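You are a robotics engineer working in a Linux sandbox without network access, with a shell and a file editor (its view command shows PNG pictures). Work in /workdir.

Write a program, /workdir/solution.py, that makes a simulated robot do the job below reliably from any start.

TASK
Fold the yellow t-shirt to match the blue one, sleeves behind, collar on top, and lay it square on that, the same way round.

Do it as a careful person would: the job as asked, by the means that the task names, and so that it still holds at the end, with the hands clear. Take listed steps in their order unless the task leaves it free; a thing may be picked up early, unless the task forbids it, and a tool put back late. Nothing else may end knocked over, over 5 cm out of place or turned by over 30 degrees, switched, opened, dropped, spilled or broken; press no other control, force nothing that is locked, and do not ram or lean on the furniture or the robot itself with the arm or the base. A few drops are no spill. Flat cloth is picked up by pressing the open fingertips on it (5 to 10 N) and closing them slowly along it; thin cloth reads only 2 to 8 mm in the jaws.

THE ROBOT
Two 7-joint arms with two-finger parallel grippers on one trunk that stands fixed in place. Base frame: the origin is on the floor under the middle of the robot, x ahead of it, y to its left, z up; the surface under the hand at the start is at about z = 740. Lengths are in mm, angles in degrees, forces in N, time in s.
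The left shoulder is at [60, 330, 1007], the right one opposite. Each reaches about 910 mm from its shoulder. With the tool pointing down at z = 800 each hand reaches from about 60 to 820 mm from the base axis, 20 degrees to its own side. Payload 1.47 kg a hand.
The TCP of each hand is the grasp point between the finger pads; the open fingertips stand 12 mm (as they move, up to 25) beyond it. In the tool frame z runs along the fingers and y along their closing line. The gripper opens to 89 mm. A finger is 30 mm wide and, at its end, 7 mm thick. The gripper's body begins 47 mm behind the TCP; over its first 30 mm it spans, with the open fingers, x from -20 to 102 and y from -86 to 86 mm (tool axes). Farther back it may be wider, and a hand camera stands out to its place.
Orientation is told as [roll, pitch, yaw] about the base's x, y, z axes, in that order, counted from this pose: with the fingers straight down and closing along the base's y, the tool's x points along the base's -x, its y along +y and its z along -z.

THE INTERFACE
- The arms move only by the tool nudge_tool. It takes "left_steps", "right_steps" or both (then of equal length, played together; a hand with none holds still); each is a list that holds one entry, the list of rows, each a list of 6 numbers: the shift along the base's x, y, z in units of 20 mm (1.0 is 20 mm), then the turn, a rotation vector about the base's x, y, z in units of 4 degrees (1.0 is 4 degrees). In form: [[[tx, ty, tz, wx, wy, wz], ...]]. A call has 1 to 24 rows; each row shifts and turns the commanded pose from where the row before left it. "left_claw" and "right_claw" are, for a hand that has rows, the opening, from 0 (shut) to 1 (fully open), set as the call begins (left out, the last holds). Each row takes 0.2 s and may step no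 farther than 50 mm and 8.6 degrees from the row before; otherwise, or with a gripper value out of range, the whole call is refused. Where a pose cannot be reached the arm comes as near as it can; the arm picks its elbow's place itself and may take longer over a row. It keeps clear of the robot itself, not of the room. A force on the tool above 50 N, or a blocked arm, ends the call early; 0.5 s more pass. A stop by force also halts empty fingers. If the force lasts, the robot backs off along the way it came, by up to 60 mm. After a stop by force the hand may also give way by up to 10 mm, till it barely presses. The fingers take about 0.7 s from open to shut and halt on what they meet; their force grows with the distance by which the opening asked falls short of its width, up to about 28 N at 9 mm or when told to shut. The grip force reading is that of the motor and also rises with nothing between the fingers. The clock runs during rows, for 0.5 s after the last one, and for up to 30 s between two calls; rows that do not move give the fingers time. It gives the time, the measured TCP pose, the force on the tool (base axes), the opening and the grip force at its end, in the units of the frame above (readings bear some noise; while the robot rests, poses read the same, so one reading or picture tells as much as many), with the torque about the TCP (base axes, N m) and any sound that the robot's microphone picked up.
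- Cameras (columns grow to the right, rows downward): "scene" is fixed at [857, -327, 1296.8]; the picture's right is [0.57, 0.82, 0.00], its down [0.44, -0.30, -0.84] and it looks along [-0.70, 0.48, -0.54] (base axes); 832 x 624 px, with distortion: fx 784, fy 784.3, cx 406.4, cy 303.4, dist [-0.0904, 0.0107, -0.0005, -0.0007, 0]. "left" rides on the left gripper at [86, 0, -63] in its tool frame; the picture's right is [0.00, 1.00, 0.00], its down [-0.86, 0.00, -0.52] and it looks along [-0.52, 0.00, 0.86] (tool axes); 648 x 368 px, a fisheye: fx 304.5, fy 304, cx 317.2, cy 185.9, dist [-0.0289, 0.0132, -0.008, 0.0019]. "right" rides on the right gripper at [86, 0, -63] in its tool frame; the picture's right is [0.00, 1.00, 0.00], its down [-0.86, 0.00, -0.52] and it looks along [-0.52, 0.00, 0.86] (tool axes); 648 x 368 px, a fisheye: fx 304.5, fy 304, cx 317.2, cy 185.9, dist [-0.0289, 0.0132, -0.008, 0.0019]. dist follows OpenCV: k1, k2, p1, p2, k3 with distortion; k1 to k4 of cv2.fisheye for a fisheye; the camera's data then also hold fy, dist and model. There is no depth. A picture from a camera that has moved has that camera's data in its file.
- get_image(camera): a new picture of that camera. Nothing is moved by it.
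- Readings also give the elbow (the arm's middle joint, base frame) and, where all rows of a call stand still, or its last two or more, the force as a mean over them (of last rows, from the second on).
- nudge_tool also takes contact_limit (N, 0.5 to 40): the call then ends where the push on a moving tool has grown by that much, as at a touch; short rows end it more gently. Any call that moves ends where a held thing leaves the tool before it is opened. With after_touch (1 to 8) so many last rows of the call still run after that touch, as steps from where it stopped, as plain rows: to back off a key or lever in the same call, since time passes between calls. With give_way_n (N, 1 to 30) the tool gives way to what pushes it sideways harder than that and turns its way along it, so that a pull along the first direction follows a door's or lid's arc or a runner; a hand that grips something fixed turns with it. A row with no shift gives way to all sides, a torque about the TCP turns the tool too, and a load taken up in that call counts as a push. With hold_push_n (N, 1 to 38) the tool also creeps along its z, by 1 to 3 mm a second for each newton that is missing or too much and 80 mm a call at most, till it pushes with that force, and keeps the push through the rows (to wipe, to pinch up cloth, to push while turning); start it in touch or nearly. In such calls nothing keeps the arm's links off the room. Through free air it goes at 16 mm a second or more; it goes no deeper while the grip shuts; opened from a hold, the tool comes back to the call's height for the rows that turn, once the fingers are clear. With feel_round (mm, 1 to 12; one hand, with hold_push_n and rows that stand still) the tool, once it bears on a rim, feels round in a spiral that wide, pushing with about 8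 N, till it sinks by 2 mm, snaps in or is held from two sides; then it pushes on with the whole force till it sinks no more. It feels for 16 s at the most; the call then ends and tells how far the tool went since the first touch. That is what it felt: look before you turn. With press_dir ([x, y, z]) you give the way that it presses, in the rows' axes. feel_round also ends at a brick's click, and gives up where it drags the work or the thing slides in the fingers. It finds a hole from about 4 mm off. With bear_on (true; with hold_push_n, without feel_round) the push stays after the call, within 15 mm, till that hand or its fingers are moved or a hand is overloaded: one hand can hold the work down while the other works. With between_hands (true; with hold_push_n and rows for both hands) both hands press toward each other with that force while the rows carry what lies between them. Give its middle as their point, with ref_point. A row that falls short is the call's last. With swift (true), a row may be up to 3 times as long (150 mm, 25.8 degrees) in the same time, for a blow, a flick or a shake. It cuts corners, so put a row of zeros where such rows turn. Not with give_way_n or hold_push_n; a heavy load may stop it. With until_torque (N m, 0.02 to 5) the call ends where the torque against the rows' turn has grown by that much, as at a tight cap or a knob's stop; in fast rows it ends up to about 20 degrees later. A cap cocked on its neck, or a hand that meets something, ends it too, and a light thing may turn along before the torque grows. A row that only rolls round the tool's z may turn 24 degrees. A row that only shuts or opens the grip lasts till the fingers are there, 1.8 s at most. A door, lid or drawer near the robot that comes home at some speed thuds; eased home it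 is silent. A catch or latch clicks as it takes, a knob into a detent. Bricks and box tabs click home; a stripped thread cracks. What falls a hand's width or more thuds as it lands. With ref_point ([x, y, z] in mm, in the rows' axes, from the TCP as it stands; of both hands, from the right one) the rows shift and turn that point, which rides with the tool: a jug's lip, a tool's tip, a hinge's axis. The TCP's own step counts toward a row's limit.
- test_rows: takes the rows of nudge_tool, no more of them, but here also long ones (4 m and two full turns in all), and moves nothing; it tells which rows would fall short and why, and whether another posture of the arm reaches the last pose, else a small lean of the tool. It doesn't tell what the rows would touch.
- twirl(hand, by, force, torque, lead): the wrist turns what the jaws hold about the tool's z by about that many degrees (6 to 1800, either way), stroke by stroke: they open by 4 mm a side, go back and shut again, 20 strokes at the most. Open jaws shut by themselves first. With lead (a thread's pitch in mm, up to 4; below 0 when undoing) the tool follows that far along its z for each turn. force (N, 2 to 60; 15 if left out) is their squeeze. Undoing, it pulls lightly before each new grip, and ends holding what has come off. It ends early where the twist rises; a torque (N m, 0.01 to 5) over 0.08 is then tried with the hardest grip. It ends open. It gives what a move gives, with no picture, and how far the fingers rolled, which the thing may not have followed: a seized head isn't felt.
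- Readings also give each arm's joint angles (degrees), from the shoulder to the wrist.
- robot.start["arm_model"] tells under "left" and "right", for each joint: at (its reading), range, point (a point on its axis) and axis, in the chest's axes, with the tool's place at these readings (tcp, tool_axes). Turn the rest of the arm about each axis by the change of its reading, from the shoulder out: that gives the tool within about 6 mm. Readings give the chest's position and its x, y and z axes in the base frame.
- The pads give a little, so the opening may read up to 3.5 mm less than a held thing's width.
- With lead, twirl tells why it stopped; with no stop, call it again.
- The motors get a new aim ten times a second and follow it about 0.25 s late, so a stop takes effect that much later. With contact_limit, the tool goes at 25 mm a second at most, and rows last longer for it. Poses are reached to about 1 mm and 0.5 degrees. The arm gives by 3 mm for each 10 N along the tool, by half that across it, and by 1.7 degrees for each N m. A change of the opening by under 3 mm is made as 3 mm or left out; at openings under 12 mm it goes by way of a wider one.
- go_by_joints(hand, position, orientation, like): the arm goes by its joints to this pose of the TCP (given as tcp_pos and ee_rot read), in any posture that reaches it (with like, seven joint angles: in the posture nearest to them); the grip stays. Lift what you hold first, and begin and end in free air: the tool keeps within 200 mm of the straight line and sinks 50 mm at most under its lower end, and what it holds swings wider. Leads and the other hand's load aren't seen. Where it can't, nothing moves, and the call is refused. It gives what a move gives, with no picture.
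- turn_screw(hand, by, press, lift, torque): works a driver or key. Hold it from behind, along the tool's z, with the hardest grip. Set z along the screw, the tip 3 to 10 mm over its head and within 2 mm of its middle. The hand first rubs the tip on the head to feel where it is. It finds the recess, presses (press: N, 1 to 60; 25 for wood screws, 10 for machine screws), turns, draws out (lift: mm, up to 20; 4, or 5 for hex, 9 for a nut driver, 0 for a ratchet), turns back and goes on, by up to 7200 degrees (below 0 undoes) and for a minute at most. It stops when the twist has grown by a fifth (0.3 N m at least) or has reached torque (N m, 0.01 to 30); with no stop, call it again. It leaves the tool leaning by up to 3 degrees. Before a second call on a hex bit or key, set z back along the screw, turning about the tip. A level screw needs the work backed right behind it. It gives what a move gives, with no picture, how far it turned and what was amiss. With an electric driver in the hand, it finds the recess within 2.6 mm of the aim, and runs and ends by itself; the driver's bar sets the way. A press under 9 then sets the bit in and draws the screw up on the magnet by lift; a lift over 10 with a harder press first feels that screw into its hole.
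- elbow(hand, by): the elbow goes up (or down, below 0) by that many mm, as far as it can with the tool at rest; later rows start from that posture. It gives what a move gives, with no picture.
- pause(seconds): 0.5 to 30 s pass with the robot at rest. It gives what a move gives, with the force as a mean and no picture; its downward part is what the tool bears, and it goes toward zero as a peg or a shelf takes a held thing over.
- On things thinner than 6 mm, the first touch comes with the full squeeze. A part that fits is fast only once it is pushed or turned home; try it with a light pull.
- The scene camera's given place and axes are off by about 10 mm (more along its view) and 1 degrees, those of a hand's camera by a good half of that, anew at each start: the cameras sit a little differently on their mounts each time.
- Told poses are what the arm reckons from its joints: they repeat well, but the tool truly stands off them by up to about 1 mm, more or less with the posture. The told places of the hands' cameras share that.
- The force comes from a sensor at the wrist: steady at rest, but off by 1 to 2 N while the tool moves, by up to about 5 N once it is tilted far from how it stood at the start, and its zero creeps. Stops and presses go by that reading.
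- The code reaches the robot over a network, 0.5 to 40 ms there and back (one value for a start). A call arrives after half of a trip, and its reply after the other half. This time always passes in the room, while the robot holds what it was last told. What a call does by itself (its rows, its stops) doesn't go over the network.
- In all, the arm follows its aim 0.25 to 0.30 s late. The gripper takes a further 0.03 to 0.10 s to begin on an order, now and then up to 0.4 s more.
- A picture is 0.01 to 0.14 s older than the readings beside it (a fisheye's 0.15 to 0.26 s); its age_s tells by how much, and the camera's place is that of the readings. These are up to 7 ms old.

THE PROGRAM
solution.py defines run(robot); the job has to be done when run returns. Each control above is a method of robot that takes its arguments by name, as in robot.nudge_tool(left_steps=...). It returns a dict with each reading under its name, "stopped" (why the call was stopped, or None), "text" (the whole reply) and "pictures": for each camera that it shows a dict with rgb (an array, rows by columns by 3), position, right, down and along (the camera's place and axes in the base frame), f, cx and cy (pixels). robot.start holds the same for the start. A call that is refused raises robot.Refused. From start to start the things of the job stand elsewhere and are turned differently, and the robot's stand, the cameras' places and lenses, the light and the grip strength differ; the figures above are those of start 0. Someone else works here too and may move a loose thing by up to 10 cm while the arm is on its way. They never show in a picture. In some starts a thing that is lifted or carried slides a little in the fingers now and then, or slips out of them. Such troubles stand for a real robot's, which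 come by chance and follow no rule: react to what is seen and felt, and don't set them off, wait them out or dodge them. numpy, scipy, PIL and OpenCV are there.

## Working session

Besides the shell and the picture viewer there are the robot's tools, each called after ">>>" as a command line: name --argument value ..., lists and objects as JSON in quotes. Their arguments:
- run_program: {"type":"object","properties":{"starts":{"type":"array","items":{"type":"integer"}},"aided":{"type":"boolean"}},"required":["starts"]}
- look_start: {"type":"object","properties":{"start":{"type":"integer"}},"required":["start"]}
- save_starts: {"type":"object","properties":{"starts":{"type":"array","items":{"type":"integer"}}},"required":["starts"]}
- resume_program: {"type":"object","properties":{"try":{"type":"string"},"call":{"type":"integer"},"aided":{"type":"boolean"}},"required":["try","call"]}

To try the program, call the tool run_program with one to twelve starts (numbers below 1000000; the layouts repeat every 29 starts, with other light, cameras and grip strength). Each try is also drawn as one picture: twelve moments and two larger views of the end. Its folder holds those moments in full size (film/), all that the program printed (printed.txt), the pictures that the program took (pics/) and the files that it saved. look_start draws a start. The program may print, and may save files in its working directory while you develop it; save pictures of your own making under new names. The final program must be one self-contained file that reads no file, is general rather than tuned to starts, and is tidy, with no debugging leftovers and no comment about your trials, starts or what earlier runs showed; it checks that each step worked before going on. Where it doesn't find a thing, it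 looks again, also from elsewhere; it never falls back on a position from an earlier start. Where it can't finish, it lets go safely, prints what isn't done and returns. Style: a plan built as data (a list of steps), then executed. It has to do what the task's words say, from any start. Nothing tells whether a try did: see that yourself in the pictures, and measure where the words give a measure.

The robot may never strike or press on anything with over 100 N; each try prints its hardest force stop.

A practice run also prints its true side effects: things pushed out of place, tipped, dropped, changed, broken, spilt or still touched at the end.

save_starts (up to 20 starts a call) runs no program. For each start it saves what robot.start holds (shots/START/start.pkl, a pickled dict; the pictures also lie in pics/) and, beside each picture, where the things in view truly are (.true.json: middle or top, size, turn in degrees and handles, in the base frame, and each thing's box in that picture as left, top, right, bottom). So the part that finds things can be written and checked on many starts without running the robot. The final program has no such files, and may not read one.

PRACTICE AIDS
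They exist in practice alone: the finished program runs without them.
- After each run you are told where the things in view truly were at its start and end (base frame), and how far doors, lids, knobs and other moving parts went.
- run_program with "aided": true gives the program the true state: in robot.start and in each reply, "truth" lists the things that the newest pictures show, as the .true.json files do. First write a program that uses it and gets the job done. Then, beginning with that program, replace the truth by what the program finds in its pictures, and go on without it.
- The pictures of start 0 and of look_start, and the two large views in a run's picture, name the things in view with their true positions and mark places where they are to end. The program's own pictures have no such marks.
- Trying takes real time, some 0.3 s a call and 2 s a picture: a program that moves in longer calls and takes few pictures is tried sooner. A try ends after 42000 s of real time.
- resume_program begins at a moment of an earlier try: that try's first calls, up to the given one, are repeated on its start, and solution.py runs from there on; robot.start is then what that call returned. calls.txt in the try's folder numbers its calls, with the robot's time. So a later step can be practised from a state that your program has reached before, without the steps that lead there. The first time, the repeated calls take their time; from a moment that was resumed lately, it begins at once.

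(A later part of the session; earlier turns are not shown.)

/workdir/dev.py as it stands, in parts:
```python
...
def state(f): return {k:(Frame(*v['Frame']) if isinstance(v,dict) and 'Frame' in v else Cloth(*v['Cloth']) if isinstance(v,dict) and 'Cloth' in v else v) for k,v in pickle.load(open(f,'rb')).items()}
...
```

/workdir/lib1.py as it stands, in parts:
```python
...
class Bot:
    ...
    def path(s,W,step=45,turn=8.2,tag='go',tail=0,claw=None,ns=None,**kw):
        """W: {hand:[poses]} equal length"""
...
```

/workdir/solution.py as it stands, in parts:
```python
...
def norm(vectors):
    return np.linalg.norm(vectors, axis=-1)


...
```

View /tmp/f.png

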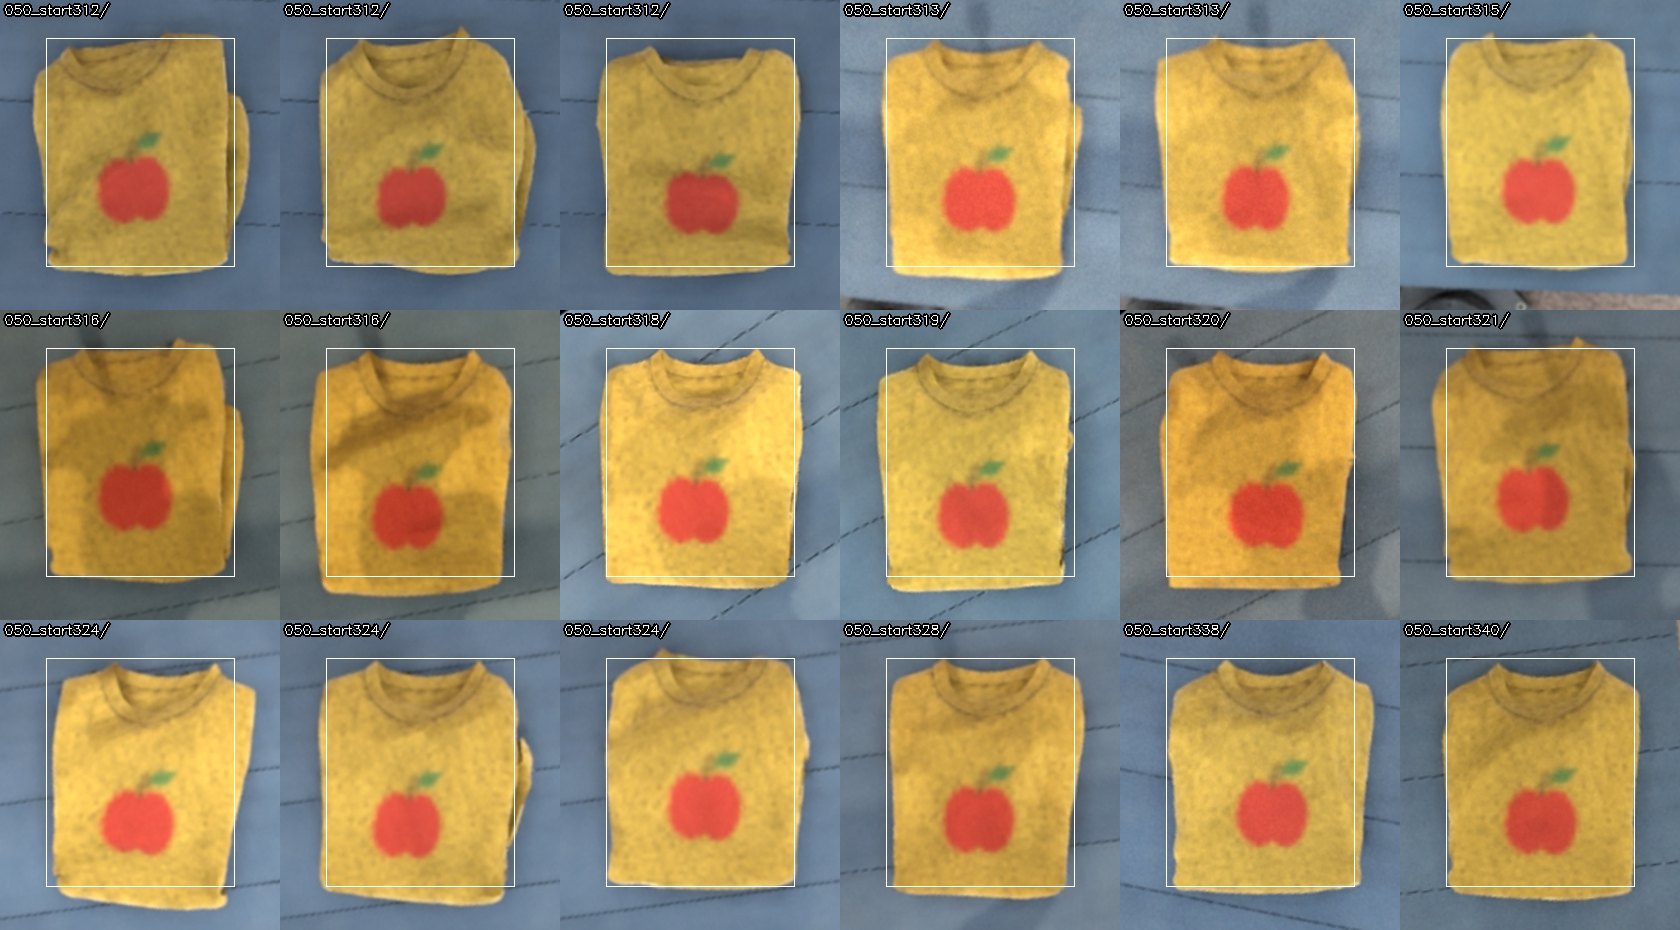

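```bash
cd /workdir && python3 tools/story.py /tmp/s.png 8 0.6 runs/050_start324:14:54
```

```text
(no output)
```

View /tmp/s.png

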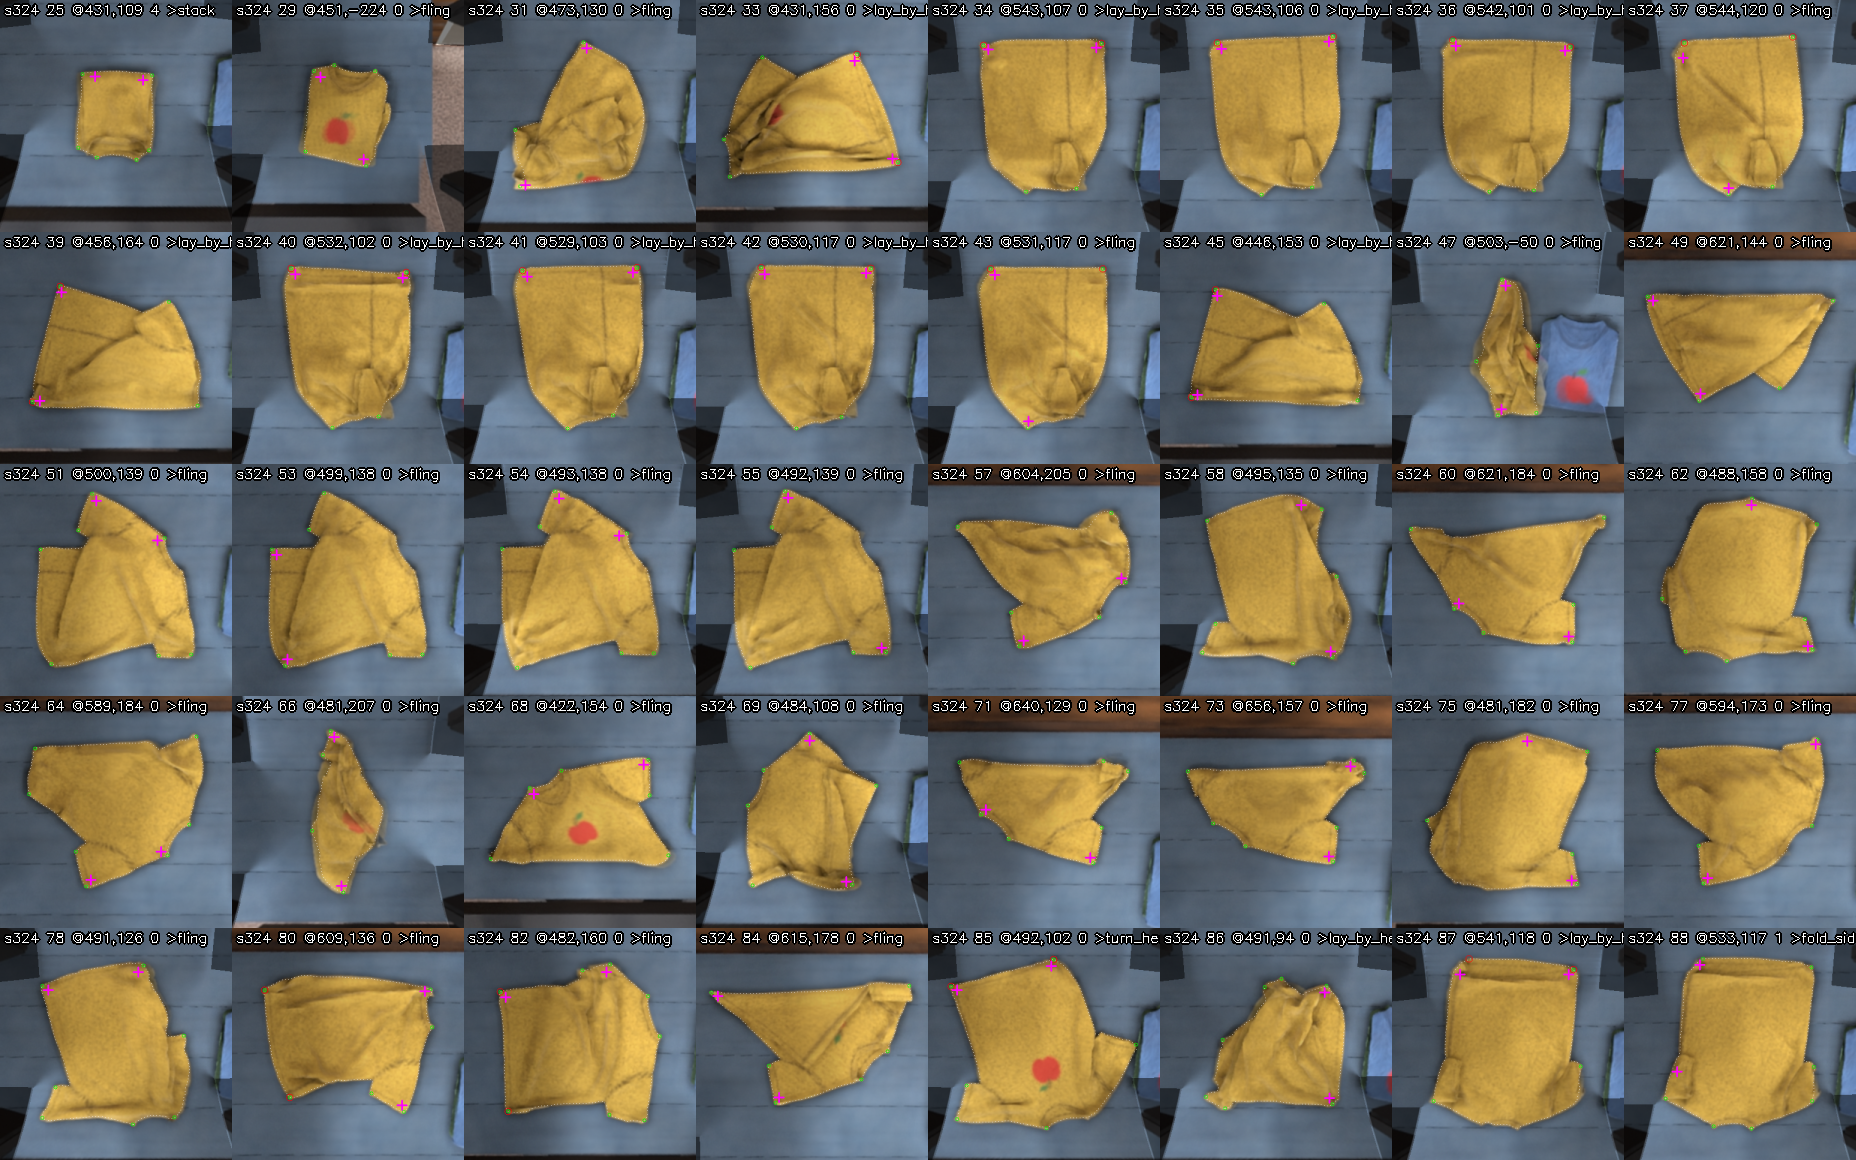

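```bash
cd /workdir && python3 - <<'E'
import sys,glob; sys.path[:0]=['/workdir','/workdir/tools']
from dev import *
for D in sorted(glob.glob('runs/050_*')):
    fs=sorted(glob.glob(D+'/*.state'),key=lambda f:int(f.split('_')[-1][:-6])); a,b=state(fs[0])['pile'],state(fs[-1])['pile']
    print(D[5:],'moves',len(fs),'pile moved',round(norm(a.origin-b.origin),1),'mm',round(b.angle-a.angle,1),'deg')
E
cmp solution.py runs/050_start340/solution.py && echo "solution.py is the file that was run"; grep -nE "open\(|pickle|truth|\.note|imwrite|imread" solution.py; python3 -m py_compile solution.py && echo compiles
```

```text
050_start312 moves 21 pile moved 1.3 mm 0.7 deg
050_start313 moves 14 pile moved 0.7 mm 0.5 deg
050_start315 moves 7 pile moved 0.4 mm -0.5 deg
050_start316 moves 14 pile moved 0.2 mm -0.7 deg
050_start318 moves 7 pile moved 0.3 mm 0.1 deg
050_start319 moves 7 pile moved 0.1 mm -0.1 deg
050_start320 moves 7 pile moved 0.8 mm -0.8 deg
050_start321 moves 7 pile moved 0.2 mm 1.0 deg
050_start324 moves 57 pile moved 0.5 mm 0.4 deg
050_start328 moves 7 pile moved 0.2 mm -0.0 deg
050_start338 moves 7 pile moved 0.4 mm -1.0 deg
050_start340 moves 7 pile moved 0.2 mm -0.0 deg
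solution.py is the file that was run
compiles
```

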